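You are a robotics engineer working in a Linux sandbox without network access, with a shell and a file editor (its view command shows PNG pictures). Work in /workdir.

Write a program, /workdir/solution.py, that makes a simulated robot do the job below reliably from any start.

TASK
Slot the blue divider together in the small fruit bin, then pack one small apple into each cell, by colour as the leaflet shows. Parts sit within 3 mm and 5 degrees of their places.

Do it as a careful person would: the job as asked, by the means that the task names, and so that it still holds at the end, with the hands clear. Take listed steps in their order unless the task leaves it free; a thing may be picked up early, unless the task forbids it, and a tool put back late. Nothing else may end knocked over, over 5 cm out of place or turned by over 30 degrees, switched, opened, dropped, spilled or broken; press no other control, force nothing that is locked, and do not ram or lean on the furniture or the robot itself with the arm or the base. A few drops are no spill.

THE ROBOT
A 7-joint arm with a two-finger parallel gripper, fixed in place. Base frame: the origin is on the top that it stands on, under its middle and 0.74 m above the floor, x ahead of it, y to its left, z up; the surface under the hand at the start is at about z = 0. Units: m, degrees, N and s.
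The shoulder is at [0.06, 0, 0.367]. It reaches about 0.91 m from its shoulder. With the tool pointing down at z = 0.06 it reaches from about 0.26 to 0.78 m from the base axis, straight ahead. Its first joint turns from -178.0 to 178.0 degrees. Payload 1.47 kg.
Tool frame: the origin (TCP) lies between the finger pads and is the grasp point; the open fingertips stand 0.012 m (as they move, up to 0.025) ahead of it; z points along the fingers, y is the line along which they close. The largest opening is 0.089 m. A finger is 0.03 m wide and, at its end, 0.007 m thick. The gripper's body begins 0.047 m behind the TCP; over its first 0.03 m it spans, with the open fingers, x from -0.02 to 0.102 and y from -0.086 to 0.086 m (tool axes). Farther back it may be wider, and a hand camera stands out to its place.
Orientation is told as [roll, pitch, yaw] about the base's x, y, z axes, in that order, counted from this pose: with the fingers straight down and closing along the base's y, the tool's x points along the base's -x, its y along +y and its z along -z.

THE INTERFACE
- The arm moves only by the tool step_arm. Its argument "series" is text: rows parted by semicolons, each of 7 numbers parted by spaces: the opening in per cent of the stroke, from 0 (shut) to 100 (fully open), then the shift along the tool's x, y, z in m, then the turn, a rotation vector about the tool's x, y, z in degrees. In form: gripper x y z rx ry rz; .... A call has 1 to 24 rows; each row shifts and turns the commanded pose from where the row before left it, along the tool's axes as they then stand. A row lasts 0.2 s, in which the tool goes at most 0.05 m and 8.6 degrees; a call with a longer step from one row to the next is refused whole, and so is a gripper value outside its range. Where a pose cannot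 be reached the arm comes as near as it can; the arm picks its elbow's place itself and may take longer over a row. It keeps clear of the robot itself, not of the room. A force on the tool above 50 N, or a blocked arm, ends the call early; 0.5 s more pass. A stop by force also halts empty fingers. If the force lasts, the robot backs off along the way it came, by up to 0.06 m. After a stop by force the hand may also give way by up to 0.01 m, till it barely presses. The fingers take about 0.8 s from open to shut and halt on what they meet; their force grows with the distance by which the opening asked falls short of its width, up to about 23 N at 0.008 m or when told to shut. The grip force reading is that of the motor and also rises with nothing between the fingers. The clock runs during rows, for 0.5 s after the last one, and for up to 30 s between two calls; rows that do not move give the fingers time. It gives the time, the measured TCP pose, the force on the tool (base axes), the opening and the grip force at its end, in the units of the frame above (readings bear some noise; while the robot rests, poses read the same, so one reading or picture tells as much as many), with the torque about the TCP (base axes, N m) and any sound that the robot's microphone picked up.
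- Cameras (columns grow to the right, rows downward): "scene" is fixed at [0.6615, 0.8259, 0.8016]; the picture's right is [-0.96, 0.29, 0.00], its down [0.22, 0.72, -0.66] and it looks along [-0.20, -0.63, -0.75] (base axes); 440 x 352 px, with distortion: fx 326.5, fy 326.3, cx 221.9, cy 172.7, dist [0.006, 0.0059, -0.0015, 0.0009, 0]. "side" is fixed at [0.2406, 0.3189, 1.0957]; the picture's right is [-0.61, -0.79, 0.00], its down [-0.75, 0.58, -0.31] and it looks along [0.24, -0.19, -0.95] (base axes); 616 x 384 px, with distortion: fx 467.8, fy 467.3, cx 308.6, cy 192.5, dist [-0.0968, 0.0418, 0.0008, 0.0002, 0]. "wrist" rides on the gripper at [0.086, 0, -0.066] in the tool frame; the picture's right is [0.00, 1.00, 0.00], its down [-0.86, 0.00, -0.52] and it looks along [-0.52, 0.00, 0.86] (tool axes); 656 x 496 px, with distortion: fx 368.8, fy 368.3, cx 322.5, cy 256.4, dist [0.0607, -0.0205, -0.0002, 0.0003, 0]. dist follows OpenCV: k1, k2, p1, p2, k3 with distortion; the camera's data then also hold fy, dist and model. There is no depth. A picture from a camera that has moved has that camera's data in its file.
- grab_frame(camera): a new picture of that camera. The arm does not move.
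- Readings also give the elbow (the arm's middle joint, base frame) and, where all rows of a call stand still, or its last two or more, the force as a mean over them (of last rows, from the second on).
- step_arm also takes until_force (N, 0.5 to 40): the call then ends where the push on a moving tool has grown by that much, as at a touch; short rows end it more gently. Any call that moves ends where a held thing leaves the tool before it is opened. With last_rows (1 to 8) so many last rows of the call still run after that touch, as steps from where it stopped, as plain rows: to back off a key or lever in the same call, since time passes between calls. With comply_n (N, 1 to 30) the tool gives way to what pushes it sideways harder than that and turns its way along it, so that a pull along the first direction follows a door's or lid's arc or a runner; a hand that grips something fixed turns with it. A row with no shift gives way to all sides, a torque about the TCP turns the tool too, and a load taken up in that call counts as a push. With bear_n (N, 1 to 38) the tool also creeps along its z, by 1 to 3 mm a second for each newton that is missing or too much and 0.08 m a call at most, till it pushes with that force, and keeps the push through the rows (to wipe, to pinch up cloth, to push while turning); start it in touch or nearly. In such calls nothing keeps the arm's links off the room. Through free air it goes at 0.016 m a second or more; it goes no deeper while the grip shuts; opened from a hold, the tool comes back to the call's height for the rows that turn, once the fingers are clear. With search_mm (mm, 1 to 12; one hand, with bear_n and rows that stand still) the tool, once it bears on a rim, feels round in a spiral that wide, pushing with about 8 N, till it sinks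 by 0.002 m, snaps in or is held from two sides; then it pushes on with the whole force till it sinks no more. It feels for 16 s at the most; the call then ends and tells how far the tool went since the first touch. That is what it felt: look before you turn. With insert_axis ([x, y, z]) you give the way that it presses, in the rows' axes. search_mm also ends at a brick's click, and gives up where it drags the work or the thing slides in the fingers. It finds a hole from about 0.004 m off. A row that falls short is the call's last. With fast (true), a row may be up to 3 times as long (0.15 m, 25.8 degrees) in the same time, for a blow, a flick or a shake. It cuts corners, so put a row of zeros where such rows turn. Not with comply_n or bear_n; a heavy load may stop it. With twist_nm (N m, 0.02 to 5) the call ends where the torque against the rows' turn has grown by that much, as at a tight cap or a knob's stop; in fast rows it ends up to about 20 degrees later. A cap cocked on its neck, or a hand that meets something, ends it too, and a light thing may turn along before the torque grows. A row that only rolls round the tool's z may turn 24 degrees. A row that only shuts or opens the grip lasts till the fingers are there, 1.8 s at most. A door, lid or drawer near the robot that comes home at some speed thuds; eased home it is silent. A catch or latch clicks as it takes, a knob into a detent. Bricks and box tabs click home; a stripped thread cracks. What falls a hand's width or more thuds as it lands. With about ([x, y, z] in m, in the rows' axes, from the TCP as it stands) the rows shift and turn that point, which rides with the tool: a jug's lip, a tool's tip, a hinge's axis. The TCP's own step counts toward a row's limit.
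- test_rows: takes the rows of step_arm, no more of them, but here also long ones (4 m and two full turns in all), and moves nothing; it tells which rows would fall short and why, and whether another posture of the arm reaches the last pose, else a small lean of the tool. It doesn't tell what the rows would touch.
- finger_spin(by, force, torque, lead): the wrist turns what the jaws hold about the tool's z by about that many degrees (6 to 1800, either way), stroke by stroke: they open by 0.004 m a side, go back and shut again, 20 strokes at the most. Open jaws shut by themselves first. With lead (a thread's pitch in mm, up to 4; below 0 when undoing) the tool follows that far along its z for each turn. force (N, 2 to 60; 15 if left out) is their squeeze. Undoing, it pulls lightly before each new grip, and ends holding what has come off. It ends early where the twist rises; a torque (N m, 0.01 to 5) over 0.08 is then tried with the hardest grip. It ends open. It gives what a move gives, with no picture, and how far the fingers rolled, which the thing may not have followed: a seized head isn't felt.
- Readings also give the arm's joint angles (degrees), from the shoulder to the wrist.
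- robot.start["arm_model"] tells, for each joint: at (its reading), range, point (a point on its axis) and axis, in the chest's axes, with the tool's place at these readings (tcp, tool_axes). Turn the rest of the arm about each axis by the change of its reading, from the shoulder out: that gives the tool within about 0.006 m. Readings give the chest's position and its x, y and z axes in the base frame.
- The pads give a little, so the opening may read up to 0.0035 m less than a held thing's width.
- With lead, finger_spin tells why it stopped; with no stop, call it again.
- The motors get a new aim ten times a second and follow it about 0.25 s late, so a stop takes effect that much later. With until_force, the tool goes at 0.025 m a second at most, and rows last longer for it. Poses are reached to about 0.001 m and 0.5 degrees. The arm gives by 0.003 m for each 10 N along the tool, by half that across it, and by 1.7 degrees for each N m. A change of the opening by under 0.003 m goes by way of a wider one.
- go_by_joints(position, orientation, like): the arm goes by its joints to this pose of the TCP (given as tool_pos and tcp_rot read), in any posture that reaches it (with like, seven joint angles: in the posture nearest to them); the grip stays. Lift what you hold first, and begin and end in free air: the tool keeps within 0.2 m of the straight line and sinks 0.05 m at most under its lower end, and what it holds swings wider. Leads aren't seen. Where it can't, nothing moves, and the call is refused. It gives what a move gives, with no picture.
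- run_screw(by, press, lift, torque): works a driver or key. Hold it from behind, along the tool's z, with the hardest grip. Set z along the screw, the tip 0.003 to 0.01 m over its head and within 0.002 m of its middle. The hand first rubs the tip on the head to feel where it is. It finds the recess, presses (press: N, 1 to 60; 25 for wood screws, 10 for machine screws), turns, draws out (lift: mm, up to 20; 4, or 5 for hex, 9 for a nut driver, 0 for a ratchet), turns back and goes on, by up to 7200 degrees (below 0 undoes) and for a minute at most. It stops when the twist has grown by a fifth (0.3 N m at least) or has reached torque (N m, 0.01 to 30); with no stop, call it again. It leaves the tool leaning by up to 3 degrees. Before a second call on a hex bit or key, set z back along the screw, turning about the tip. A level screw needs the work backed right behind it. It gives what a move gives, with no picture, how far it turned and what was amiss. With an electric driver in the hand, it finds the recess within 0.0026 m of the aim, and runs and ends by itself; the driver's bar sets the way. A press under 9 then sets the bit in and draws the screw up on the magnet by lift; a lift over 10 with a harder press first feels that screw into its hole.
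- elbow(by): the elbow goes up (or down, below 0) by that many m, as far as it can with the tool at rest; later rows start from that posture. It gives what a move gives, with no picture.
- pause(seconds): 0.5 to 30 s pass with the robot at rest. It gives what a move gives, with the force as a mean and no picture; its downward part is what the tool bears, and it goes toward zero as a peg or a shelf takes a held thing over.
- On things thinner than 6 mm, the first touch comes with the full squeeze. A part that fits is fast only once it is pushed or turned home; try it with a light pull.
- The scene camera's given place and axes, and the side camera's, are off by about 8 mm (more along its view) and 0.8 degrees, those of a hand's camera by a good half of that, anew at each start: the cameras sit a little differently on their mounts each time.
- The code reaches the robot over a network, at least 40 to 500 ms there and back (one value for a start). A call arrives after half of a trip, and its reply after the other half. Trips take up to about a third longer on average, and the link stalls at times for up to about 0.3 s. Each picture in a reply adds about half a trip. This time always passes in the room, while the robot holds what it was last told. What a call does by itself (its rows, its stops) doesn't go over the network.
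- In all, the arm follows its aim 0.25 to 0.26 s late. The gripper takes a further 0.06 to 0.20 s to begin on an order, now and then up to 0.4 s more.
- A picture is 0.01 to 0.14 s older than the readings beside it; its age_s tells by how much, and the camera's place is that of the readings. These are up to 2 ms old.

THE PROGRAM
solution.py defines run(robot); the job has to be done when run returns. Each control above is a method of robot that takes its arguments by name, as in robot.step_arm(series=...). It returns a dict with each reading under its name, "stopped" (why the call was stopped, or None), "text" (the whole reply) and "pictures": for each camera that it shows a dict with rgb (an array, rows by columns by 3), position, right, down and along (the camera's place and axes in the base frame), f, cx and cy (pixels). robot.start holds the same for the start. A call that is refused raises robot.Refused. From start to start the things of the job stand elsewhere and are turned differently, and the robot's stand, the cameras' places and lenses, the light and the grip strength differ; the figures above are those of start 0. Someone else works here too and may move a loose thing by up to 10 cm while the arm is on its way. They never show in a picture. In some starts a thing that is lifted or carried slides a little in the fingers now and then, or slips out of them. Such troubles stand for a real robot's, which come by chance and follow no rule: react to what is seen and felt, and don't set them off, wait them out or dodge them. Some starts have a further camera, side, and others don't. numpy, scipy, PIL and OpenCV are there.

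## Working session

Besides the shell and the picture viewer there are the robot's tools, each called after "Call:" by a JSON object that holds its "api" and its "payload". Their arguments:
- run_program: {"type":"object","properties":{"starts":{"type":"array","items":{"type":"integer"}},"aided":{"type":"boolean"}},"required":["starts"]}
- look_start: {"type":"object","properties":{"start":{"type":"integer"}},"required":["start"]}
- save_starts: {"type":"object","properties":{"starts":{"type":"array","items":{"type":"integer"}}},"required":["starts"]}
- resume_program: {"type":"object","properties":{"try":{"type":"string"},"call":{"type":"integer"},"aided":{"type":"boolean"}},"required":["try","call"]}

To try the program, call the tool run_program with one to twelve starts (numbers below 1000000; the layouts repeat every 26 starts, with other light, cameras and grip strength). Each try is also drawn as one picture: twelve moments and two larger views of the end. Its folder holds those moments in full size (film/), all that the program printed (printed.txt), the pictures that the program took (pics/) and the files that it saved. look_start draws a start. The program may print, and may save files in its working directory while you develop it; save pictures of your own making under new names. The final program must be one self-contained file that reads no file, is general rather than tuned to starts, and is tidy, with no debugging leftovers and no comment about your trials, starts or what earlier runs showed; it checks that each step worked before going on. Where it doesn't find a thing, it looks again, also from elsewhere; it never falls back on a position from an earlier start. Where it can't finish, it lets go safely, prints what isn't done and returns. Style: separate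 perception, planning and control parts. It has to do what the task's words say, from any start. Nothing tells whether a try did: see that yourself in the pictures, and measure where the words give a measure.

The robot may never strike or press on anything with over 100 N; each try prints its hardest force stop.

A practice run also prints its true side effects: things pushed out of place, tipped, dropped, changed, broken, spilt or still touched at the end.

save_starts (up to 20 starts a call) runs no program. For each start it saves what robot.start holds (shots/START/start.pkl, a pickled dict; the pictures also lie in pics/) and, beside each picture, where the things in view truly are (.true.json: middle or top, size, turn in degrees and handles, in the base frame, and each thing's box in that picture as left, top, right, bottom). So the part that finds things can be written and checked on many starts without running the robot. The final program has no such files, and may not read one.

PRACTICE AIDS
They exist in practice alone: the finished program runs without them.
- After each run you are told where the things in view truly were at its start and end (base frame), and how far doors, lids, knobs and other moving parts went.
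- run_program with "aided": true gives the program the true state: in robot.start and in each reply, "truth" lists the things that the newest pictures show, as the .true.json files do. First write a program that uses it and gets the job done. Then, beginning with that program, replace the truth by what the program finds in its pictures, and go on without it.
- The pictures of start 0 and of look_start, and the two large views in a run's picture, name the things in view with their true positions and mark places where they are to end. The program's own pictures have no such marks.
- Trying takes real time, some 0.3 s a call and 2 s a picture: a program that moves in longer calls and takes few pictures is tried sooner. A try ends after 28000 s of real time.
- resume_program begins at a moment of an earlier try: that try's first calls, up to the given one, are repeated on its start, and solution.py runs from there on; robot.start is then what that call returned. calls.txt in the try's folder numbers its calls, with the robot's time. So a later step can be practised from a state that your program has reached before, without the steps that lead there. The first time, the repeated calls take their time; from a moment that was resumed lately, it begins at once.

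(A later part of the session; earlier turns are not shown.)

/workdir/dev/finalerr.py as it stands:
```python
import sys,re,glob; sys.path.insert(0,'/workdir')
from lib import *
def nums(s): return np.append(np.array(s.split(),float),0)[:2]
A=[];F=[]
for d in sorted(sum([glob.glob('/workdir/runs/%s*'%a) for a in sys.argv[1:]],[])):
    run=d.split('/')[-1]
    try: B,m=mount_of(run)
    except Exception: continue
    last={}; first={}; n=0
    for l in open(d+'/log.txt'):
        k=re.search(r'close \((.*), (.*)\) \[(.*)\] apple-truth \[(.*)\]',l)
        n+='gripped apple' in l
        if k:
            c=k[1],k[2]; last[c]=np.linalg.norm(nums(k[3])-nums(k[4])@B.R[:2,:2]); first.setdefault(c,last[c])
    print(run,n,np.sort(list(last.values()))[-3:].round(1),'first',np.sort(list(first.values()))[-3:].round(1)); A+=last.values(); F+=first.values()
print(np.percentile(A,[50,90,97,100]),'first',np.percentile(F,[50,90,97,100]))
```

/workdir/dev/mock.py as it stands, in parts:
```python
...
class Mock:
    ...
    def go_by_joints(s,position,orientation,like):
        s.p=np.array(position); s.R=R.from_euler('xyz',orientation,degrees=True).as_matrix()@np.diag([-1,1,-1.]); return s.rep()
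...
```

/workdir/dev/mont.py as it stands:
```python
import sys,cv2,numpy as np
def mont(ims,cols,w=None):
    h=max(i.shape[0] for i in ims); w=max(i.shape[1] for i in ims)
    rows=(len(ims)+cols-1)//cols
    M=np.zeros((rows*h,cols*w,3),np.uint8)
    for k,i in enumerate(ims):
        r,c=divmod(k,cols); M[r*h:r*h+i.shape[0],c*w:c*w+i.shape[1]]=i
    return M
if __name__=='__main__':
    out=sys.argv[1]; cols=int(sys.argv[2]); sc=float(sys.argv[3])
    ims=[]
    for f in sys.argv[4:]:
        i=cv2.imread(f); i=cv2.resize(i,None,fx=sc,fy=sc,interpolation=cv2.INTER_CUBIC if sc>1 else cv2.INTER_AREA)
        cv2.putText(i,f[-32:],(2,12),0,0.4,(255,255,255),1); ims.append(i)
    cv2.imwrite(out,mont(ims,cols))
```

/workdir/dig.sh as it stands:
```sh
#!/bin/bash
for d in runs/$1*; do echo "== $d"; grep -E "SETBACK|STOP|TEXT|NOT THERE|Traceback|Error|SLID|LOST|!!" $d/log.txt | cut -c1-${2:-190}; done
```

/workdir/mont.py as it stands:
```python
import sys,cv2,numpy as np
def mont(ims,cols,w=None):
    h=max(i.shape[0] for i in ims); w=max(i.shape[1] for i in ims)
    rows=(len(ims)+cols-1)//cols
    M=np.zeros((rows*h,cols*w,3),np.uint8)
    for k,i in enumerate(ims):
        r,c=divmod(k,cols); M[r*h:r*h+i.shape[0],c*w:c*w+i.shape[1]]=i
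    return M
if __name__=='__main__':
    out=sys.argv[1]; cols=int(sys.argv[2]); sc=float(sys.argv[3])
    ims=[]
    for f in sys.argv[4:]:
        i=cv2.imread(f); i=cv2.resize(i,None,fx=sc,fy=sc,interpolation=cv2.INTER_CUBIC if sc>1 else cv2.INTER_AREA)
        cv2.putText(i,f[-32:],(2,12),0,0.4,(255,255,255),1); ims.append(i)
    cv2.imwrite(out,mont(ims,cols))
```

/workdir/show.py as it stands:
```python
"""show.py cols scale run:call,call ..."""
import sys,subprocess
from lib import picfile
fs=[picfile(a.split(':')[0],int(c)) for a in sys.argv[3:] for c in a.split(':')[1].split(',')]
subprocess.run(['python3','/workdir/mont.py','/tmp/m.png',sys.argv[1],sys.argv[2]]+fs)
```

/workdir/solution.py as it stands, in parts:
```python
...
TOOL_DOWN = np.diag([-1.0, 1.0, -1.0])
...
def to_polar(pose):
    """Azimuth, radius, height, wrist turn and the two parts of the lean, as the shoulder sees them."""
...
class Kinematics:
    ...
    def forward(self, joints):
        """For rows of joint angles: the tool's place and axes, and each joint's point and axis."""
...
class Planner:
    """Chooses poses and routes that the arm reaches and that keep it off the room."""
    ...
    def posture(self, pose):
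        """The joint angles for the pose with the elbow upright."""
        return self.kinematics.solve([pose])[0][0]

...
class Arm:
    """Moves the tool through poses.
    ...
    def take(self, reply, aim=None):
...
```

Call:
{"api": "run_program", "payload": {"starts": [104012,104975,105938,106903,107866,108829,109792,110755,111718,112681,113644,114607], "aided": true}}

```text
start 104012: the program ran to its end; ended at 803 s after 478 calls; force stops 0; side effects: none; picture: runs/037_start104012/film.png
truly, at the start (base frame, m): small fruit bin middle [0.289, -0.248, 0.028], turned -103.0 degrees; long divider strip middle [0.355, 0.175, 0.03], turned -7.0 degrees; short divider strip middle [0.348, 0.122, 0.03], turned -7.0 degrees; long divider strip middle [0.341, 0.068, 0.03], turned -7.0 degrees; short divider strip middle [0.335, 0.014, 0.03], turned -7.0 degrees; small apple middle [0.229, -0.525, 0.03], turned 101.0 degrees; small apple middle [0.245, -0.604, 0.029], turned 168.0 degrees; small apple middle [0.26, -0.682, 0.029], turned -125.0 degrees; small apple middle [0.308, -0.51, 0.029], turned -58.0 degrees; small apple middle [0.322, -0.588, 0.03], turned 9.0 degrees; small apple middle [0.337, -0.668, 0.029], turned 76.0 degrees; small apple middle [0.387, -0.496, 0.03], turned 143.0 degrees; small apple middle [0.403, -0.574, 0.029], turned -150.0 degrees; small apple middle [0.417, -0.652, 0.03], turned -83.0 degrees; packing leaflet middle [0.595, -0.186, 0.133], turned -85.0 degrees
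truly, at the end (base frame, m): small fruit bin middle [0.289, -0.248, 0.028], turned -103.0 degrees; long divider strip middle [0.327, -0.257, 0.025], turned -103.0 degrees; short divider strip middle [0.279, -0.291, 0.025], turned -13.0 degrees; long divider strip middle [0.251, -0.239, 0.025], turned -103.0 degrees; short divider strip middle [0.298, -0.205, 0.025], turned -13.0 degrees; small apple middle [0.213, -0.23, 0.031], turned 98.0 degrees; small apple middle [0.385, -0.18, 0.03], turned 159.0 degrees; small apple middle [0.345, -0.351, 0.03], turned -18.0 degrees; small apple middle [0.289, -0.248, 0.03], turned -6.0 degrees; small apple middle [0.365, -0.265, 0.031], turned 36.0 degrees; small apple middle [0.192, -0.317, 0.03], turned 78.0 degrees; small apple middle [0.309, -0.162, 0.031], turned 118.0 degrees; small apple middle [0.232, -0.143, 0.03], turned -88.0 degrees; small apple middle [0.27, -0.334, 0.031], turned -81.0 degrees; packing leaflet middle [0.595, -0.186, 0.133], turned -85.0 degrees; strip rack middle [0.345, 0.095, 0.012], turned -97.0 degrees
The divider is in and the apples are packed.

start 104975: the program ran to its end; ended at 894 s after 428 calls; force stops 0; side effects: none; picture: runs/037_start104975/film.png
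truly, at the start (base frame, m): small fruit bin middle [0.389, -0.234, 0.028], turned 179.0 degrees; long divider strip middle [0.753, -0.133, 0.03], turned -83.0 degrees; short divider strip middle [0.699, -0.14, 0.03], turned -83.0 degrees; long divider strip middle [0.646, -0.146, 0.03], turned -83.0 degrees; short divider strip middle [0.592, -0.153, 0.03], turned -83.0 degrees; small apple middle [0.078, -0.172, 0.03], turned 10.0 degrees; small apple middle [-0.001, -0.188, 0.029], turned 77.0 degrees; small apple middle [-0.078, -0.202, 0.029], turned 144.0 degrees; small apple middle [0.093, -0.251, 0.029], turned -149.0 degrees; small apple middle [0.014, -0.265, 0.03], turned -82.0 degrees; small apple middle [-0.065, -0.279, 0.029], turned -15.0 degrees; small apple middle [0.183, -0.378, 0.026], turned -119.0 degrees; small apple middle [0.028, -0.345, 0.029], turned 119.0 degrees; small apple middle [-0.05, -0.359, 0.03], turned -174.0 degrees; strip rack middle [0.673, -0.143, 0.012], turned -173.0 degrees
truly, at the end (base frame, m): small fruit bin middle [0.389, -0.235, 0.028], turned 179.0 degrees; long divider strip middle [0.389, -0.273, 0.025], turned -1.0 degrees; short divider strip middle [0.345, -0.234, 0.025], turned -91.0 degrees; long divider strip middle [0.39, -0.196, 0.025], turned -1.0 degrees; short divider strip middle [0.433, -0.235, 0.025], turned -91.0 degrees; small apple middle [0.39, -0.156, 0.031], turned 43.0 degrees; small apple middle [0.477, -0.316, 0.03], turned 131.0 degrees; small apple middle [0.303, -0.155, 0.03], turned -141.0 degrees; small apple middle [0.389, -0.235, 0.03], turned -135.0 degrees; small apple middle [0.388, -0.313, 0.031], turned -83.0 degrees; small apple middle [0.479, -0.159, 0.03], turned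 64.0 degrees; small apple middle [0.479, -0.237, 0.031], turned -105.0 degrees; small apple middle [0.299, -0.312, 0.03], turned 108.0 degrees; small apple middle [0.302, -0.233, 0.031], turned -120.0 degrees; strip rack middle [0.673, -0.143, 0.012], turned -173.0 degrees; packing leaflet middle [0.333, -0.56, 0.133], turned 179.0 degrees
The divider is in and the apples are packed.

start 105938: the program ran to its end; ended at 865 s after 449 calls; force stops 0; side effects: none; picture: runs/037_start105938/film.png
truly, at the start (base frame, m): small fruit bin middle [0.43, 0.057, 0.028], turned -40.0 degrees; long divider strip middle [0.795, 0.29, 0.03], turned -61.0 degrees; short divider strip middle [0.748, 0.263, 0.03], turned -61.0 degrees; long divider strip middle [0.701, 0.237, 0.03], turned -61.0 degrees; short divider strip middle [0.654, 0.21, 0.03], turned -61.0 degrees; small apple middle [0.236, -0.081, 0.03], turned 51.0 degrees; small apple middle [0.186, -0.144, 0.029], turned 118.0 degrees; small apple middle [0.136, -0.206, 0.029], turned -175.0 degrees; small apple middle [0.298, -0.131, 0.029], turned -108.0 degrees; small apple middle [0.248, -0.193, 0.03], turned -41.0 degrees; small apple middle [0.196, -0.256, 0.029], turned 26.0 degrees; small apple middle [0.36, -0.183, 0.03], turned 93.0 degrees; small apple middle [0.31, -0.245, 0.029], turned 160.0 degrees; small apple middle [0.26, -0.306, 0.03], turned -133.0 degrees; packing leaflet middle [0.643, -0.199, 0.133], turned -133.0 degrees
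truly, at the end (base frame, m): small fruit bin middle [0.43, 0.057, 0.028], turned -40.0 degrees; long divider strip middle [0.405, 0.027, 0.025], turned -40.0 degrees; short divider strip middle [0.396, 0.085, 0.025], turned 50.0 degrees; long divider strip middle [0.455, 0.086, 0.025], turned -40.0 degrees; short divider strip middle [0.464, 0.029, 0.025], turned 50.0 degrees; small apple middle [0.497, 0.0, 0.031], turned 116.0 degrees; small apple middle [0.548, 0.061, 0.03], turned -157.0 degrees; small apple middle [0.312, 0.054, 0.03], turned -90.0 degrees; small apple middle [0.429, 0.056, 0.03], turned -60.0 degrees; small apple middle [0.379, -0.004, 0.031], turned -21.0 degrees; small apple middle [0.413, 0.174, 0.03], turned -178.0 degrees; small apple middle [0.48, 0.116, 0.031], turned 133.0 degrees; small apple middle [0.447, -0.061, 0.03], turned -175.0 degrees; small apple middle [0.362, 0.114, 0.031], turned -59.0 degrees; apple tray middle [0.248, -0.194, 0.007], turned -129.0 degrees; packing leaflet middle [0.643, -0.199, 0.133], turned -133.0 degrees
The divider is in and the apples are packed.

start 106903: the program ran to its end; ended at 779 s after 446 calls; force stops 0; side effects: none; picture: runs/037_start106903/film.png
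truly, at the start (base frame, m): small fruit bin middle [0.453, 0.008, 0.028], turned -47.0 degrees; long divider strip middle [0.243, 0.312, 0.03], turned 33.0 degrees; short divider strip middle [0.272, 0.267, 0.03], turned 33.0 degrees; long divider strip middle [0.301, 0.222, 0.03], turned 33.0 degrees; short divider strip middle [0.331, 0.176, 0.03], turned 33.0 degrees; small apple middle [0.568, -0.244, 0.03], turned 142.0 degrees; small apple middle [0.633, -0.293, 0.029], turned -151.0 degrees; small apple middle [0.695, -0.341, 0.029], turned -84.0 degrees; small apple middle [0.617, -0.18, 0.029], turned -17.0 degrees; small apple middle [0.68, -0.229, 0.03], turned 50.0 degrees; small apple middle [0.744, -0.279, 0.029], turned 117.0 degrees; small apple middle [0.666, -0.117, 0.03], turned -176.0 degrees; small apple middle [0.73, -0.165, 0.029], turned -109.0 degrees; small apple middle [0.793, -0.214, 0.03], turned -42.0 degrees; strip rack middle [0.287, 0.244, 0.012], turned -57.0 degrees; packing leaflet middle [0.706, 0.15, 0.133], turned -46.0 degrees
truly, at the end (base frame, m): small fruit bin middle [0.454, 0.007, 0.028], turned -47.0 degrees; long divider strip middle [0.482, 0.034, 0.025], turned -47.0 degrees; short divider strip middle [0.483, -0.024, 0.025], turned 43.0 degrees; long divider strip middle [0.425, -0.019, 0.025], turned -47.0 degrees; short divider strip middle [0.423, 0.04, 0.025], turned 43.0 degrees; small apple middle [0.396, -0.047, 0.031], turned 145.0 degrees; small apple middle [0.452, 0.124, 0.03], turned 163.0 degrees; small apple middle [0.571, -0.003, 0.03], turned -45.0 degrees; small apple middle [0.453, 0.007, 0.03], turned 11.0 degrees; small apple middle [0.509, 0.061, 0.031], turned 84.0 degrees; small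 apple middle [0.457, -0.112, 0.03], turned 136.0 degrees; small apple middle [0.393, 0.071, 0.031], turned 138.0 degrees; small apple middle [0.336, 0.019, 0.03], turned -90.0 degrees; small apple middle [0.513, -0.057, 0.031], turned -24.0 degrees; strip rack middle [0.287, 0.244, 0.012], turned -57.0 degrees; packing leaflet middle [0.706, 0.15, 0.133], turned -46.0 degrees
The divider is in and the apples are packed.

start 107866: the program ran to its end; ended at 1063 s after 517 calls; force stops 0; side effects: none; picture: runs/037_start107866/film.png
truly, at the start (base frame, m): small fruit bin middle [0.347, 0.318, 0.028], turned -12.0 degrees; long divider strip middle [-0.059, 0.359, 0.03], turned 84.0 degrees; short divider strip middle [-0.005, 0.353, 0.03], turned 84.0 degrees; long divider strip middle [0.048, 0.347, 0.03], turned 84.0 degrees; short divider strip middle [0.102, 0.341, 0.03], turned 84.0 degrees; small apple middle [0.588, 0.235, 0.03], turned 171.0 degrees; small apple middle [0.668, 0.223, 0.029], turned -122.0 degrees; small apple middle [0.746, 0.211, 0.029], turned -55.0 degrees; small apple middle [0.599, 0.314, 0.029], turned 12.0 degrees; small apple middle [0.679, 0.301, 0.03], turned 79.0 degrees; small apple middle [0.759, 0.289, 0.029], turned 146.0 degrees; small apple middle [0.613, 0.393, 0.03], turned -147.0 degrees; small apple middle [0.692, 0.382, 0.029], turned -80.0 degrees; small apple middle [0.77, 0.369, 0.03], turned -13.0 degrees
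truly, at the end (base frame, m): small fruit bin middle [0.348, 0.318, 0.028], turned -12.0 degrees; long divider strip middle [0.356, 0.356, 0.025], turned -12.0 degrees; short divider strip middle [0.391, 0.308, 0.025], turned 78.0 degrees; long divider strip middle [0.34, 0.28, 0.025], turned -12.0 degrees; short divider strip middle [0.306, 0.327, 0.025], turned 78.0 degrees; small apple middle [0.262, 0.336, 0.031], turned -176.0 degrees; small apple middle [0.245, 0.26, 0.03], turned -119.0 degrees; small apple middle [0.452, 0.376, 0.028], turned 7.0 degrees; small apple middle [0.348, 0.318, 0.03], turned -49.0 degrees; small apple middle [0.364, 0.394, 0.031], turned 97.0 degrees; small apple middle [0.419, 0.222, 0.03], turned 160.0 degrees; small apple middle [0.332, 0.241, 0.031], turned -159.0 degrees; small apple middle [0.278, 0.415, 0.03], turned -67.0 degrees; small apple middle [0.435, 0.3, 0.031], turned 34.0 degrees; strip rack middle [0.023, 0.35, 0.012], turned -6.0 degrees; packing leaflet middle [0.397, 0.598, 0.133], turned 1.0 degrees
Looking again, because the fingers missed the apple.
The divider is in and the apples are packed.

start 108829: the program ran to its end; ended at 959 s after 510 calls; force stops 0; side effects: none; picture: runs/037_start108829/film.png
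truly, at the start (base frame, m): small fruit bin middle [0.415, -0.317, 0.028], turned 169.0 degrees; long divider strip middle [0.825, -0.245, 0.03], turned -106.0 degrees; short divider strip middle [0.773, -0.23, 0.03], turned -106.0 degrees; long divider strip middle [0.722, -0.216, 0.03], turned -106.0 degrees; short divider strip middle [0.67, -0.201, 0.03], turned -106.0 degrees; small apple middle [0.186, -0.284, 0.03], turned -1.0 degrees; small apple middle [0.105, -0.283, 0.029], turned 66.0 degrees; small apple middle [0.026, -0.282, 0.029], turned 133.0 degrees; small apple middle [0.185, -0.364, 0.029], turned -160.0 degrees; small apple middle [0.105, -0.362, 0.03], turned -93.0 degrees; small apple middle [0.024, -0.36, 0.029], turned -26.0 degrees; small apple middle [0.182, -0.444, 0.03], turned 41.0 degrees; small apple middle [0.103, -0.444, 0.029], turned 108.0 degrees; small apple middle [0.023, -0.441, 0.03], turned 175.0 degrees; apple tray middle [0.105, -0.363, 0.007], turned 179.0 degrees; packing leaflet middle [0.445, -0.611, 0.133], turned 178.0 degrees
truly, at the end (base frame, m): small fruit bin middle [0.414, -0.318, 0.028], turned 169.0 degrees; long divider strip middle [0.407, -0.356, 0.025], turned -11.0 degrees; short divider strip middle [0.371, -0.31, 0.025], turned -101.0 degrees; long divider strip middle [0.422, -0.279, 0.025], turned -11.0 degrees; short divider strip middle [0.457, -0.326, 0.025], turned -101.0 degrees; small apple middle [0.501, -0.334, 0.031], turned 33.0 degrees; small apple middle [0.516, -0.258, 0.03], turned 44.0 degrees; small apple middle [0.34, -0.225, 0.03], turned 63.0 degrees; small apple middle [0.415, -0.318, 0.03], turned -155.0 degrees; small apple middle [0.398, -0.393, 0.031], turned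 -24.0 degrees; small apple middle [0.313, -0.377, 0.03], turned -27.0 degrees; small apple middle [0.429, -0.24, 0.031], turned 150.0 degrees; small apple middle [0.486, -0.412, 0.03], turned 96.0 degrees; small apple middle [0.327, -0.302, 0.031], turned -150.0 degrees; apple tray middle [0.104, -0.363, 0.007], turned 179.0 degrees; packing leaflet middle [0.445, -0.611, 0.133], turned 178.0 degrees
The divider is in and the apples are packed.

start 109792: the program ran to its end; ended at 983 s after 547 calls; force stops 0; side effects: none; picture: runs/037_start109792/film.png
truly, at the start (base frame, m): small fruit bin middle [0.471, 0.091, 0.028], turned -134.0 degrees; long divider strip middle [0.787, 0.301, 0.03], turned -56.0 degrees; short divider strip middle [0.742, 0.27, 0.03], turned -56.0 degrees; long divider strip middle [0.697, 0.24, 0.03], turned -56.0 degrees; short divider strip middle [0.653, 0.21, 0.03], turned -56.0 degrees; small apple middle [0.306, -0.037, 0.03], turned 45.0 degrees; small apple middle [0.249, -0.094, 0.029], turned 112.0 degrees; small apple middle [0.193, -0.149, 0.029], turned 179.0 degrees; small apple middle [0.363, -0.093, 0.029], turned -114.0 degrees; small apple middle [0.305, -0.149, 0.03], turned -47.0 degrees; small apple middle [0.279, -0.392, 0.025], turned -166.0 degrees; small apple middle [0.418, -0.151, 0.03], turned 87.0 degrees; small apple middle [0.362, -0.208, 0.029], turned 154.0 degrees; small apple middle [0.305, -0.263, 0.03], turned -139.0 degrees; packing leaflet middle [0.633, -0.173, 0.133], turned -135.0 degrees; apple tray middle [0.305, -0.15, 0.007], turned -135.0 degrees
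truly, at the end (base frame, m): small fruit bin middle [0.472, 0.091, 0.028], turned -134.0 degrees; long divider strip middle [0.5, 0.064, 0.025], turned 46.0 degrees; short divider strip middle [0.441, 0.06, 0.025], turned -44.0 degrees; long divider strip middle [0.444, 0.118, 0.025], turned 46.0 degrees; short divider strip middle [0.502, 0.123, 0.025], turned -44.0 degrees; small apple middle [0.534, 0.154, 0.031], turned -25.0 degrees; small apple middle [0.477, 0.207, 0.03], turned 122.0 degrees; small apple middle [0.354, 0.081, 0.03], turned 169.0 degrees; small apple middle [0.473, 0.092, 0.03], turned -114.0 degrees; small apple middle [0.528, 0.037, 0.031], turned -30.0 degrees; small apple middle [0.466, -0.026, 0.03], turned -37.0 degrees; small apple middle [0.415, 0.145, 0.031], turned -162.0 degrees; small apple middle [0.588, 0.1, 0.03], turned -12.0 degrees; small apple middle [0.41, 0.026, 0.031], turned -164.0 degrees; apple tray middle [0.305, -0.15, 0.007], turned -135.0 degrees; packing leaflet middle [0.633, -0.173, 0.133], turned -135.0 degrees
The divider is in and the apples are packed.

start 110755: the program ran to its end; ended at 746 s after 469 calls; force stops 0; side effects: none; picture: runs/037_start110755/film.png
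truly, at the start (base frame, m): small fruit bin middle [0.504, 0.073, 0.028], turned -135.0 degrees; long divider strip middle [0.765, 0.339, 0.03], turned -25.0 degrees; short divider strip middle [0.742, 0.29, 0.03], turned -25.0 degrees; long divider strip middle [0.72, 0.241, 0.03], turned -25.0 degrees; short divider strip middle [0.697, 0.193, 0.03], turned -25.0 degrees; small apple middle [0.248, -0.08, 0.03], turned 63.0 degrees; small apple middle [0.212, -0.152, 0.029], turned 130.0 degrees; small apple middle [0.176, -0.222, 0.029], turned -163.0 degrees; small apple middle [0.319, -0.116, 0.029], turned -96.0 degrees; small apple middle [0.282, -0.187, 0.03], turned -29.0 degrees; small apple middle [0.245, -0.259, 0.029], turned 38.0 degrees; small apple middle [0.459, -0.168, 0.026], turned -145.0 degrees; small apple middle [0.354, -0.225, 0.029], turned 172.0 degrees; small apple middle [0.317, -0.296, 0.03], turned -121.0 degrees; apple tray middle [0.282, -0.188, 0.007], turned -117.0 degrees; packing leaflet middle [0.725, -0.142, 0.133], turned -135.0 degrees
truly, at the end (base frame, m): small fruit bin middle [0.504, 0.074, 0.028], turned -135.0 degrees; long divider strip middle [0.532, 0.047, 0.025], turned 45.0 degrees; short divider strip middle [0.472, 0.043, 0.025], turned -45.0 degrees; long divider strip middle [0.476, 0.101, 0.025], turned 45.0 degrees; short divider strip middle [0.535, 0.106, 0.025], turned -45.0 degrees; small apple middle [0.448, 0.13, 0.031], turned 89.0 degrees; small apple middle [0.498, -0.045, 0.03], turned 170.0 degrees; small apple middle [0.386, 0.067, 0.03], turned -103.0 degrees; small apple middle [0.504, 0.074, 0.03], turned -95.0 degrees; small apple middle [0.559, 0.019, 0.031], turned 56.0 degrees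; small apple middle [0.622, 0.083, 0.03], turned -87.0 degrees; small apple middle [0.567, 0.137, 0.031], turned -65.0 degrees; small apple middle [0.512, 0.191, 0.03], turned 162.0 degrees; small apple middle [0.442, 0.011, 0.031], turned -151.0 degrees; apple tray middle [0.282, -0.188, 0.007], turned -117.0 degrees; packing leaflet middle [0.725, -0.142, 0.133], turned -135.0 degrees
The divider is in and the apples are packed.

start 111718: the program ran to its end; ended at 674 s after 418 calls; force stops 0; side effects: none; picture: runs/037_start111718/film.png
truly, at the start (base frame, m): small fruit bin middle [0.323, 0.329, 0.028], turned 80.0 degrees; long divider strip middle [-0.042, 0.313, 0.03], turned 81.0 degrees; short divider strip middle [0.011, 0.304, 0.03], turned 81.0 degrees; long divider strip middle [0.064, 0.295, 0.03], turned 81.0 degrees; short divider strip middle [0.118, 0.286, 0.03], turned 81.0 degrees; small apple middle [0.573, 0.202, 0.03], turned 150.0 degrees; small apple middle [0.643, 0.163, 0.029], turned -143.0 degrees; small apple middle [0.712, 0.124, 0.029], turned -76.0 degrees; small apple middle [0.612, 0.272, 0.029], turned -9.0 degrees; small apple middle [0.681, 0.232, 0.03], turned 58.0 degrees; small apple middle [0.751, 0.192, 0.029], turned 125.0 degrees; small apple middle [0.653, 0.341, 0.03], turned -168.0 degrees; small apple middle [0.722, 0.303, 0.029], turned -101.0 degrees; small apple middle [0.791, 0.263, 0.03], turned -34.0 degrees; apple tray middle [0.682, 0.232, 0.007], turned -30.0 degrees
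truly, at the end (base frame, m): small fruit bin middle [0.323, 0.328, 0.028], turned 80.0 degrees; long divider strip middle [0.285, 0.335, 0.025], turned 80.0 degrees; short divider strip middle [0.331, 0.371, 0.025], turned -10.0 degrees; long divider strip middle [0.362, 0.321, 0.025], turned 80.0 degrees; short divider strip middle [0.316, 0.284, 0.025], turned -10.0 degrees; small apple middle [0.31, 0.241, 0.031], turned 150.0 degrees; small apple middle [0.387, 0.228, 0.03], turned -132.0 degrees; small apple middle [0.416, 0.402, 0.03], turned -60.0 degrees; small apple middle [0.323, 0.327, 0.03], turned -14.0 degrees; small apple middle [0.246, 0.34, 0.031], turned 168.0 degrees; small apple middle [0.263, 0.427, 0.03], turned 152.0 degrees; small apple middle [0.401, 0.314, 0.031], turned -68.0 degrees; small apple middle [0.232, 0.254, 0.03], turned -106.0 degrees; small apple middle [0.339, 0.416, 0.031], turned -28.0 degrees; strip rack middle [0.038, 0.3, 0.012], turned -9.0 degrees; packing leaflet middle [0.356, 0.61, 0.133], turned 0.0 degrees
The divider is in and the apples are packed.

start 112681: the program ran to its end; ended at 943 s after 529 calls; force stops 0; side effects: none; picture: runs/037_start112681/film.png
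truly, at the start (base frame, m): small fruit bin middle [0.345, 0.069, 0.028], turned -91.0 degrees; long divider strip middle [0.226, 0.445, 0.03], turned 11.0 degrees; short divider strip middle [0.236, 0.392, 0.03], turned 11.0 degrees; long divider strip middle [0.247, 0.339, 0.03], turned 11.0 degrees; short divider strip middle [0.258, 0.286, 0.03], turned 11.0 degrees; small apple middle [0.16, -0.169, 0.03], turned 90.0 degrees; small apple middle [0.162, -0.25, 0.029], turned 157.0 degrees; small apple middle [0.163, -0.329, 0.029], turned -136.0 degrees; small apple middle [0.24, -0.168, 0.029], turned -69.0 degrees; small apple middle [0.24, -0.248, 0.03], turned -2.0 degrees; small apple middle [0.464, -0.459, 0.025], turned -29.0 degrees; small apple middle [0.32, -0.168, 0.03], turned 132.0 degrees; small apple middle [0.322, -0.248, 0.029], turned -161.0 degrees; small apple middle [0.322, -0.327, 0.03], turned -94.0 degrees; packing leaflet middle [0.595, 0.068, 0.133], turned -88.0 degrees
truly, at the end (base frame, m): small fruit bin middle [0.345, 0.07, 0.028], turned -91.0 degrees; long divider strip middle [0.384, 0.069, 0.025], turned 89.0 degrees; short divider strip middle [0.344, 0.025, 0.025], turned -1.0 degrees; long divider strip middle [0.306, 0.07, 0.025], turned 89.0 degrees; short divider strip middle [0.345, 0.113, 0.025], turned -1.0 degrees; small apple middle [0.268, 0.071, 0.031], turned -176.0 degrees; small apple middle [0.425, 0.157, 0.03], turned -99.0 degrees; small apple middle [0.266, -0.018, 0.03], turned -161.0 degrees; small apple middle [0.344, 0.069, 0.03], turned 6.0 degrees; small apple middle [0.424, 0.068, 0.031], turned 158.0 degrees; small apple middle [0.423, -0.02, 0.03], turned 55.0 degrees; small apple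 middle [0.347, 0.158, 0.031], turned -164.0 degrees; small apple middle [0.268, 0.159, 0.03], turned -86.0 degrees; small apple middle [0.344, -0.018, 0.031], turned -79.0 degrees; packing leaflet middle [0.595, 0.068, 0.133], turned -88.0 degrees; apple tray middle [0.241, -0.248, 0.007], turned -90.0 degrees
The divider is in and the apples are packed.

start 113644: the program ran to its end; ended at 769 s after 397 calls; force stops 0; side effects: none; picture: runs/037_start113644/film.png
truly, at the start (base frame, m): small fruit bin middle [0.403, -0.267, 0.028], turned -112.0 degrees; long divider strip middle [0.8, -0.273, 0.03], turned -109.0 degrees; short divider strip middle [0.749, -0.256, 0.03], turned -109.0 degrees; long divider strip middle [0.698, -0.238, 0.03], turned -109.0 degrees; short divider strip middle [0.647, -0.22, 0.03], turned -109.0 degrees; small apple middle [0.156, -0.264, 0.03], turned -11.0 degrees; small apple middle [0.077, -0.25, 0.029], turned 56.0 degrees; small apple middle [-0.001, -0.236, 0.029], turned 123.0 degrees; small apple middle [0.142, -0.343, 0.029], turned -170.0 degrees; small apple middle [0.063, -0.328, 0.03], turned -103.0 degrees; small apple middle [-0.016, -0.312, 0.029], turned -36.0 degrees; small apple middle [0.126, -0.422, 0.03], turned 31.0 degrees; small apple middle [0.048, -0.408, 0.029], turned 98.0 degrees; small apple middle [-0.03, -0.392, 0.03], turned 165.0 degrees
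truly, at the end (base frame, m): small fruit bin middle [0.403, -0.267, 0.028], turned -112.0 degrees; long divider strip middle [0.439, -0.282, 0.025], turned -112.0 degrees; short divider strip middle [0.386, -0.308, 0.025], turned -22.0 degrees; long divider strip middle [0.367, -0.253, 0.025], turned -112.0 degrees; short divider strip middle [0.42, -0.227, 0.025], turned -22.0 degrees; small apple middle [0.436, -0.186, 0.031], turned 3.0 degrees; small apple middle [0.363, -0.157, 0.03], turned 69.0 degrees; small apple middle [0.298, -0.32, 0.03], turned 151.0 degrees; small apple middle [0.404, -0.268, 0.03], turned -157.0 degrees; small apple middle [0.475, -0.297, 0.031], turned -95.0 degrees; small apple middle [0.441, -0.379, 0.03], turned 38.0 degrees; small apple middle [0.33, -0.239, 0.031], turned 49.0 degrees; small apple middle [0.51, -0.216, 0.03], turned 111.0 degrees; small apple middle [0.37, -0.35, 0.031], turned -142.0 degrees; apple tray middle [0.063, -0.328, 0.007], turned 169.0 degrees; packing leaflet middle [0.461, -0.589, 0.133], turned -175.0 degrees
The divider is in and the apples are packed.

start 114607: the program ran to its end; ended at 871 s after 465 calls; force stops 0; side effects: none; picture: runs/037_start114607/film.png
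truly, at the start (base frame, m): small fruit bin middle [0.351, 0.28, 0.028], turned -83.0 degrees; long divider strip middle [-0.031, 0.304, 0.03], turned 113.0 degrees; short divider strip middle [0.019, 0.325, 0.03], turned 113.0 degrees; long divider strip middle [0.069, 0.346, 0.03], turned 113.0 degrees; short divider strip middle [0.119, 0.367, 0.03], turned 113.0 degrees; small apple middle [0.571, 0.221, 0.03], turned -180.0 degrees; small apple middle [0.651, 0.222, 0.029], turned -113.0 degrees; small apple middle [0.73, 0.223, 0.029], turned -46.0 degrees; small apple middle [0.57, 0.301, 0.029], turned 21.0 degrees; small apple middle [0.65, 0.301, 0.03], turned 88.0 degrees; small apple middle [0.841, 0.178, 0.025], turned 122.0 degrees; small apple middle [0.57, 0.381, 0.03], turned -138.0 degrees; small apple middle [0.65, 0.382, 0.029], turned -71.0 degrees; small apple middle [0.729, 0.382, 0.03], turned -4.0 degrees
truly, at the end (base frame, m): small fruit bin middle [0.351, 0.281, 0.028], turned -83.0 degrees; long divider strip middle [0.313, 0.276, 0.025], turned 97.0 degrees; short divider strip middle [0.346, 0.324, 0.025], turned 7.0 degrees; long divider strip middle [0.39, 0.286, 0.025], turned 97.0 degrees; short divider strip middle [0.357, 0.237, 0.025], turned 7.0 degrees; small apple middle [0.34, 0.368, 0.031], turned -167.0 degrees; small apple middle [0.263, 0.359, 0.03], turned 148.0 degrees; small apple middle [0.283, 0.184, 0.03], turned -13.0 degrees; small apple middle [0.352, 0.28, 0.03], turned 109.0 degrees; small apple middle [0.429, 0.289, 0.031], turned 136.0 degrees; small apple middle [0.44, 0.202, 0.03], turned 97.0 degrees; small apple middle [0.274, 0.27, 0.031], turned -142.0 degrees; small apple middle [0.418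, 0.379, 0.03], turned -58.0 degrees; small apple middle [0.363, 0.192, 0.031], turned 5.0 degrees; strip rack middle [0.045, 0.336, 0.012], turned 23.0 degrees; packing leaflet middle [0.466, 0.584, 0.133], turned 3.0 degrees
The divider is in and the apples are packed.
```

```bash
cd /workdir && ./dig.sh 037 170 | paste -sd' ' | sed 's/== runs/\n/g'; python3 dev/finalerr.py 037
```

```text
/037_start104012 [477 803s] !! SCORE strips 4 0.9 tilt 1 apples 9 [0.9, 0.9, 1.3] tilts [0, 0] 
/037_start104975 [428 894s] !! SCORE strips 4 1.2 tilt 0 apples 9 [1.5, 1.5, 1.7] tilts [0, 0] 
/037_start105938 [449 864s] !! SCORE strips 4 0.9 tilt 0 apples 9 [1.1, 1.2, 1.4] tilts [0, 0] 
/037_start106903 [265 475s] !! POSTURE [415 726s] !! POSTURE [446 778s] !! SCORE strips 4 1.6 tilt 0 apples 9 [1.4, 1.5, 2.4] tilts [0, 0] 
/037_start107866 [271 575s]   TEXT ['out of reach, approached as far as the arm can: row 4 (row 4: joint 1 at its end (1 is at the shoulder); short by 0.003 m and 2.0 degrees)'] [272 576s]   TEXT ['out of reach, approached as far as the arm can: row 2 (row 2: joint 1 at its end (1 is at the shoulder); short by 0.007 m and 0.0 degrees)'] [273 578s]   TEXT ['out of reach, approached as far as the arm can: row 1 (row 1: joint 1 at its end (1 is at the shoulder); short by 0.003 m and 0.0 degrees)'] [276 582s]   TEXT ['out of reach, approached as far as the arm can: row 5 (row 5: joint 1 at its end (1 is at the shoulder); short by 0.005 m and 0.0 degrees)'] [278 587s] SETBACK the fingers missed the apple [516 1062s] !! SCORE strips 4 1.0 tilt 0 apples 9 [1.3, 1.3, 1.9] tilts [0, 75] 
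/037_start108829 [353 678s] !! POSTURE [510 958s] !! SCORE strips 4 0.9 tilt 0 apples 9 [1.3, 2.2, 2.3] tilts [0, 0] 
/037_start109792 [547 983s] !! SCORE strips 4 0.8 tilt 0 apples 9 [1.5, 1.8, 2.1] tilts [0, 0] 
/037_start110755 [469 746s] !! SCORE strips 4 0.9 tilt 0 apples 9 [1.3, 1.5, 1.9] tilts [0, 0] 
/037_start111718 [418 673s] !! SCORE strips 4 0.9 tilt 0 apples 9 [2.2, 2.4, 2.5] tilts [0, 0] 
/037_start112681 [352 633s] !! POSTURE [529 942s] !! SCORE strips 4 1.3 tilt 0 apples 9 [1.4, 1.4, 1.4] tilts [0, 0] 
/037_start113644 [190 371s] !! POSTURE [243 480s] !! POSTURE [397 769s] !! SCORE strips 4 0.9 tilt 0 apples 9 [1.4, 1.7, 2.0] tilts [0, 0] 
/037_start114607 [465 870s] !! SCORE strips 4 0.8 tilt 0 apples 9 [1.6, 1.7, 1.8] tilts [0, 0]
037_start104012 11 [1.  1.  1.3] first [1.3 1.3 1.7]
037_start104975 10 [1.1 1.1 1.5] first [1.1 1.1 1.5]
037_start105938 11 [1.1 1.2 1.3] first [0.9 1.1 1.2]
037_start106903 11 [1.2 1.7 2.7] first [1.  1.2 1.7]
037_start107866 14 [1.1 1.1 1.9] first [2.1 2.8 7.9]
037_start108829 13 [1.7 1.7 2.1] first [1.7 1.7 2.1]
037_start109792 15 [1.7 1.8 2. ] first [1.8 3.4 3.7]
037_start110755 11 [0.9 1.2 1.6] first [1.6 1.6 1.7]
037_start111718 10 [1.7 1.8 2.2] first [1.7 1.7 1.8]
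037_start112681 13 [1.  1.1 1.8] first [1.3 1.8 3.2]
037_start113644 9 [1.4 1.4 1.9] first [1.4 1.4 1.9]
037_start114607 11 [1.2 1.7 1.9] first [1.9 2.1 2.1]
[0.9708 1.7296 1.9947 2.7416] first [1.0446 1.8644 3.1267 7.8887]
```

```bash
cd /workdir && grep -B10 -A45 "SETBACK" runs/037_start107866/log.txt | grep -v joints | cut -c1-170
```

```text
[267 562s] close (1, -1) [ 0.474   0.2281 -0.    ] apple-truth [-0.151   1.0172  0.3942]
[270 570s] apple red [0.746  0.2103 0.0294]
[271 575s]   TEXT ['out of reach, approached as far as the arm can: row 4 (row 4: joint 1 at its end (1 is at the shoulder); short by 0.003 m and 2.0 degrees)']
[272 576s]   TEXT ['out of reach, approached as far as the arm can: row 2 (row 2: joint 1 at its end (1 is at the shoulder); short by 0.007 m and 0.0 degrees)']
[273 578s]   TEXT ['out of reach, approached as far as the arm can: row 1 (row 1: joint 1 at its end (1 is at the shoulder); short by 0.003 m and 0.0 degrees)']
[275 580s]   there? [0.7503 0.0545 0.    ]
[276 582s]   TEXT ['out of reach, approached as far as the arm can: row 5 (row 5: joint 1 at its end (1 is at the shoulder); short by 0.005 m and 0.0 degrees)']
[277 585s] width 0.0001
[278 587s] SETBACK the fingers missed the apple
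[282 596s] bin moved [0.1068 0.2107 0.    ] -0.01
[282 596s] packed r(1, -1)[ 1.6 -1.1] r(-1, 1)[-0.9  1.3] r(-1, -1)[-1.6 -1.1]
[284 601s] apple red [0.7482 0.2229 0.0294]
[289 609s]   there? [ 1.6299 -1.3081  0.    ]
[291 615s] gripped apple 0.0527 [ 0.4323  0.     13.9968] polar [18.004   0.7225  0.0428 38.004  -3.0786 -3.9398]
[292 615s]   truth in hand [0.0008 0.0013 0.0144] tilt 34
[294 620s]   truth in hand [0.0015 0.0017 0.0148] tilt 34
[296 624s]   truth in hand [0.0015 0.0022 0.0152] tilt 33
[299 633s] set down (1, 1) [ 0.6849 -0.2528 -0.2412  0.1987 -0.1     0.0149] 0.0527 widest 0.06312741678914449 wrist 0.9756556855666076
[300 634s] settled [-0.3669  0.1391 -0.2329  0.1987 -0.1     0.0149]
[304 642s] bin moved [-0.1445 -0.1596  0.    ] 0.0
[304 642s] packed r(-1, 1)[-0.8  1.1] r(1, 1)[-8.3  6.4] r(1, -1)[ 1.9 -1.1] r(-1, -1)[-1.2 -0.8]
[307 646s] close (1, 1) [-7.7344  6.8829 -0.    ] apple-truth [-2.0057  1.6206  2.3942]
[311 657s] gripped apple 0.0535 [ 7.2113  0.     13.5058] polar [ 44.2165   0.5431   0.0434 -73.7032   0.       0.    ]
[312 657s]   truth in hand [0.0057 0.0023 0.0159] tilt 68
[314 662s]   truth in hand [0.0057 0.0025 0.0164] tilt 68
[316 665s]   truth in hand [0.0055 0.0028 0.0156] tilt 68
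[319 674s] set down (1, 1) [ 0.0559 -0.1222 -0.1     0.     -0.1     0.0197] 0.0535 widest 0.058400000000000014 wrist -34.45870066367473
[322 678s] settled [-0.4399 -0.5274 -0.6     0.     -0.1     0.0197]
[326 685s] bin moved [0.1962 0.0519 0.    ] 0.0
[326 685s] packed r(1, 1)[ 2.9 -0.6] r(-1, 1)[-0.8  1.1] r(1, -1)[ 1.5 -1.1] r(-1, -1)[-1.4 -0.5]
[328 688s] close (1, 1) [ 1.7872 -0.295  -0.    ] apple-truth [-0.997   0.6234  2.3942]
[332 699s] gripped apple 0.0539 [-0.308   0.     13.6058] polar [43.7047  0.5436  0.0434  5.7824  0.      0.    ]
[333 699s]   truth in hand [0.0001 0.0014 0.016 ] tilt 75
[335 703s]   truth in hand [-0.0003  0.0006  0.016 ] tilt 75
[337 706s]   truth in hand [0.0004 0.0007 0.0159] tilt 75
[340 714s] set down (1, 1) [-0.4419  0.2657 -0.2     0.0999  0.1001  0.1222] 0.0539 widest 0.06559412185340671 wrist 0.955370147892836
[341 716s] settled [ 0.1864  0.0307 -0.1    -0.0997 -0.3001  0.122 ]
[345 723s] bin moved [-0.0154 -0.1081  0.    ] -0.01
[345 723s] packed r(1, 1)[ 1.6 -0.5] r(1, -1)[ 1.8 -1. ] r(-1, 1)[-0.9  1.2] r(-1, -1)[-1.5 -1.1]
[347 726s] close (1, 1) [ 0.2544  0.5681 -0.    ] apple-truth [-0.3396  0.6619  2.3942]
[349 729s] apple yellow [0.5881 0.2348 0.0294]
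[352 734s]   there? [-0.5938 -0.3404  0.    ]
[354 740s] gripped apple 0.0521 [-0.0587  0.     13.1058] polar [23.9723  0.5779  0.0424 -6.0277  0.      0.    ]
[355 740s]   truth in hand [0.     0.0002 0.0125] tilt 0
[357 744s]   truth in hand [-0.0002 -0.      0.0126] tilt 0
```

```bash
cd /workdir && grep -B22 -A6 "SETBACK" runs/037_start107866/log.txt | grep -E "joints|apple red|close|TEXT" | cut -c1-150; python3 show.py 3 0.8 037_start107866:270,275,284,289,328,347
```

```text
[243 515s]   joints [ 49.008    1.5032 -49.022    0.3576  -0.5425   3.5853   1.727 ]
[245 517s] close (1, -1) [ 0.738   2.4057 -0.    ] apple-truth [-0.6067  1.2472  0.3942]
[263 554s]   joints [ 14.0528  -0.5315 -16.0141  -0.2006 -16.6476  -0.0764  12.3072]
[265 558s]   joints [ 116.1558   -8.9514 -102.7115    3.8734   57.1057    1.5288  -45.8647]
[267 562s] close (1, -1) [ 0.474   0.2281 -0.    ] apple-truth [-0.151   1.0172  0.3942]
[268 569s]   joints [ 137.1681  -97.4556 -129.2316   -5.4923  -75.3175   18.3407   46.0127]
[270 570s] apple red [0.746  0.2103 0.0294]
[271 575s]   TEXT ['out of reach, approached as far as the arm can: row 4 (row 4: joint 1 at its end (1 is at the shoulder); short by 0.003 m and 2.0 
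[272 576s]   TEXT ['out of reach, approached as far as the arm can: row 2 (row 2: joint 1 at its end (1 is at the shoulder); short by 0.007 m and 0.0 
[273 578s]   TEXT ['out of reach, approached as far as the arm can: row 1 (row 1: joint 1 at its end (1 is at the shoulder); short by 0.003 m and 0.0 
[276 582s]   TEXT ['out of reach, approached as far as the arm can: row 5 (row 5: joint 1 at its end (1 is at the shoulder); short by 0.005 m and 0.0 
[280 594s]   joints [ 80.893  -59.4918 -64.3444  -7.1165 -77.934   64.      49.192 ]
[283 601s]   joints [ 1.7645 -0.0254 -1.9327  0.2618  3.6225 -0.4633 -2.5095]
[284 601s] apple red [0.7482 0.2229 0.0294]
```

View /tmp/m.png

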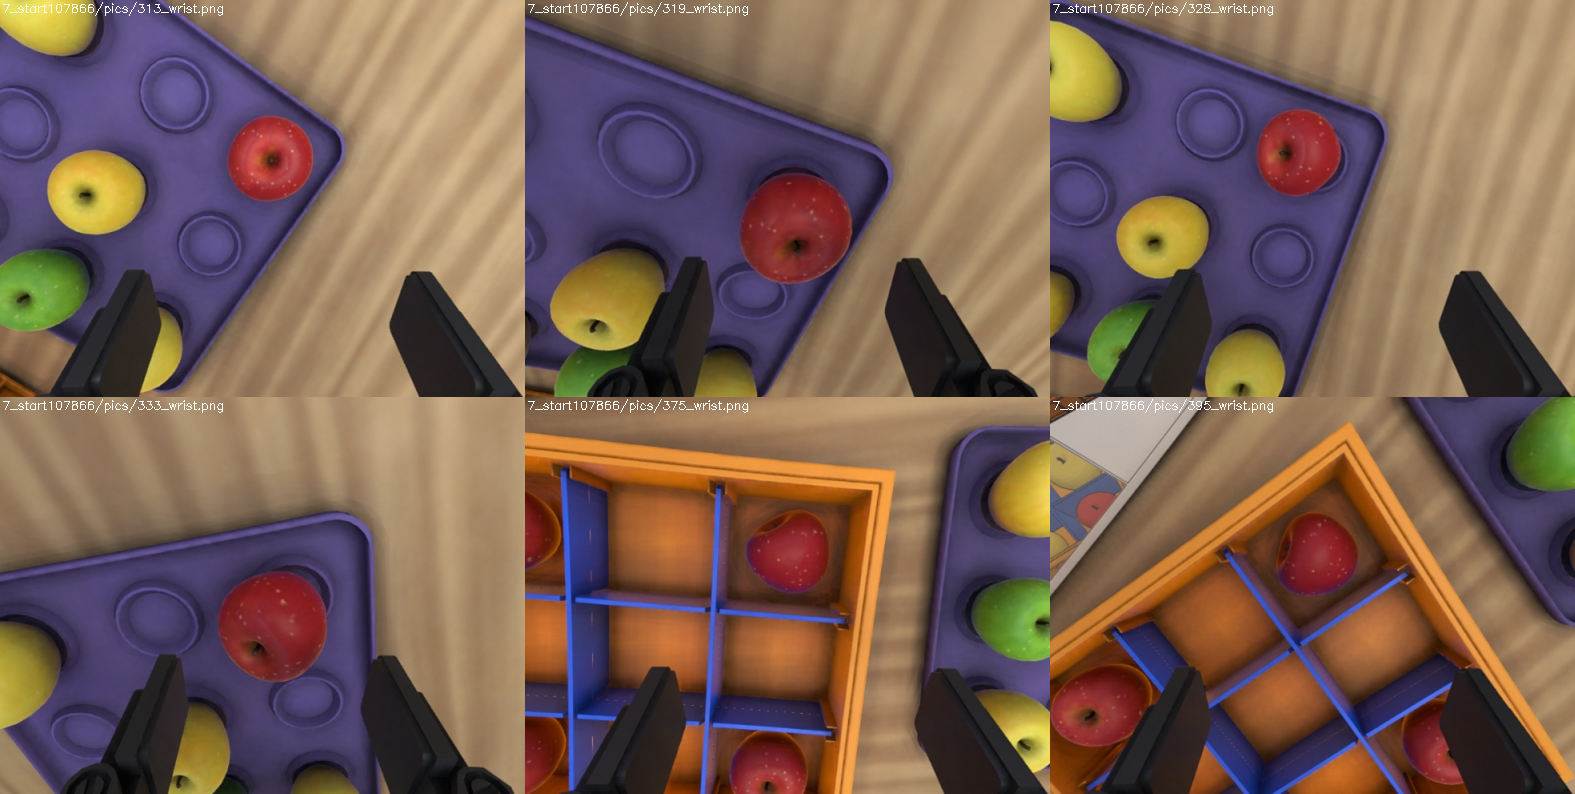

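```bash
cd /workdir && sed -n 262,284p runs/037_start107866/calls.txt | paste -sd';'; grep -c go_by runs/037_start107866/calls.txt; python3 - <<'EOF'
import glob,re,numpy as np
# what follows a stray of more than 20 degrees
from collections import Counter
for d in sorted(glob.glob('runs/03[567]*')):
    calls={int(l.split()[0]):l.split(None,3)[3].strip() for l in open(d+'/calls.txt') if l[0].isdigit()}
    out=[]; n=0
    L=open(d+'/log.txt').read().split('\n')
    for i,l in enumerate(L):
        k=re.match(r'\[(\d+) \d+s\]   joints \[(.*)\]',l)
        if k:
            s=np.abs(np.array(k[2].split(),float)).max(); c=int(k[1]); n+=1
            if s>60: out.append('%d:%.0f:%s'%(c,s,calls[c+1][:4]))
    print(d[5:],n,out, Counter(calls.values()).get('go_by_joints'))
EOF
head -3 runs/037_start107866/calls.txt; grep -h -i refus runs/03*/calls.txt | head
```

```text
262 552.2 s step_arm;263 554.5 s step_arm;264 555.0 s grab_frame;265 558.2 s step_arm;266 561.9 s go_by_joints;267 562.4 s grab_frame;268 568.6 s step_arm;269 570.5 s step_arm;270 571.0 s grab_frame;271 574.7 s step_arm;272 576.1 s step_arm;273 578.1 s step_arm;274 579.5 s step_arm;275 580.0 s grab_frame;276 582.2 s step_arm;277 584.8 s step_arm;278 587.2 s step_arm;279 589.6 s step_arm;280 593.5 s step_arm;281 596.4 s go_by_joints;282 596.9 s grab_frame;283 600.9 s step_arm;284 601.4 s grab_frame
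23
035_start78000 54 [] 15
035_start78963 100 ['176:61:go_b'] 13
035_start79926 56 [] 28
035_start80889 70 ['377:121:go_b', '395:141:go_b', '398:117:go_b', '401:129:go_b', '564:109:go_b', '651:96:go_b'] 34
035_start81852 56 ['204:63:go_b', '283:61:go_b', '310:101:step'] 37
035_start82815 52 ['373:134:go_b'] 22
035_start83778 55 ['179:72:go_b', '210:63:go_b', '361:63:go_b'] 20
035_start84741 52 ['266:134:go_b', '362:60:go_b'] 24
036_start85704 86 ['454:117:go_b', '457:123:go_b', '601:110:go_b'] 40
036_start86667 56 ['134:129:go_b'] 25
036_start87630 54 ['203:134:step', '239:66:go_b', '323:125:go_b'] 28
036_start88593 69 ['326:132:go_b', '479:80:go_b'] 29
036_start90013 54 ['99:125:go_b', '172:65:go_b', '181:73:go_b', '232:107:go_b'] 21
036_start90287 56 ['59:106:go_b', '159:72:go_b', '397:65:go_b'] 20
036_start90548 64 ['99:118:go_b', '171:119:go_b', '338:99:go_b', '341:65:go_b'] 19
036_start90796 57 ['271:61:go_b', '320:100:step'] 39
037_start104012 53 ['287:98:go_b', '387:60:go_b', '447:76:go_b'] 31
037_start104975 49 [] 19
037_start105938 53 ['251:61:go_b', '348:97:go_b', '351:121:go_b', '372:68:go_b'] 24
037_start106903 50 ['265:139:step', '415:133:step'] 21
037_start107866 63 ['265:116:go_b', '268:137:step', '280:81:go_b', '463:122:go_b', '493:93:go_b', '514:96:go_b'] 23
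037_start108829 57 ['350:106:go_b', '353:118:step', '402:61:go_b'] 19
037_start109792 58 ['352:75:go_b', '374:89:go_b', '500:77:go_b'] 26
037_start110755 53 ['93:115:go_b', '308:122:go_b'] 15
037_start111718 48 ['340:96:go_b'] 18
037_start112681 57 ['206:63:go_b', '352:119:step', '523:68:go_b'] 25
037_start113644 46 ['190:116:step', '243:116:step'] 17
037_start114607 50 ['414:76:go_b'] 23
1 1.0 s step_arm
2 3.9 s go_by_joints
3 7.8 s step_arm
```

```bash
cd /workdir && cat src/[0-8]*.py > solution.py && cat >> solution.py <<'EOF'


np.set_printoptions(precision=1, suppress=True, linewidth=200)
def note(*a): pass
def run(robot):
    arm = Arm(robot); import pickle
    K = Planner(robot.start)
    here = arm.pose; posture = K.posture(here)
    print("joints", arm.joints, "want", posture, to_polar(here) * [1, 100, 100, 1, 1, 1])
    places = K.kinematics.forward(np.linspace(arm.joints, posture, 9))[0]; print((places - here.p) * 100)
    angles = Rotation.from_matrix(here.R @ TOOL_DOWN).as_euler("xyz", degrees=True)
    for share in (1, 0.5, 1):
        try:
            r = robot.go_by_joints(position=here.p.tolist(), orientation=angles.tolist(), like=(arm.joints + share * (posture - arm.joints)).tolist())
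            arm.take(r); print(share, "ok", arm.joints)
        except robot.Refused as e:
            print(share, "refused", e)
EOF
```

```text
(no output)
```

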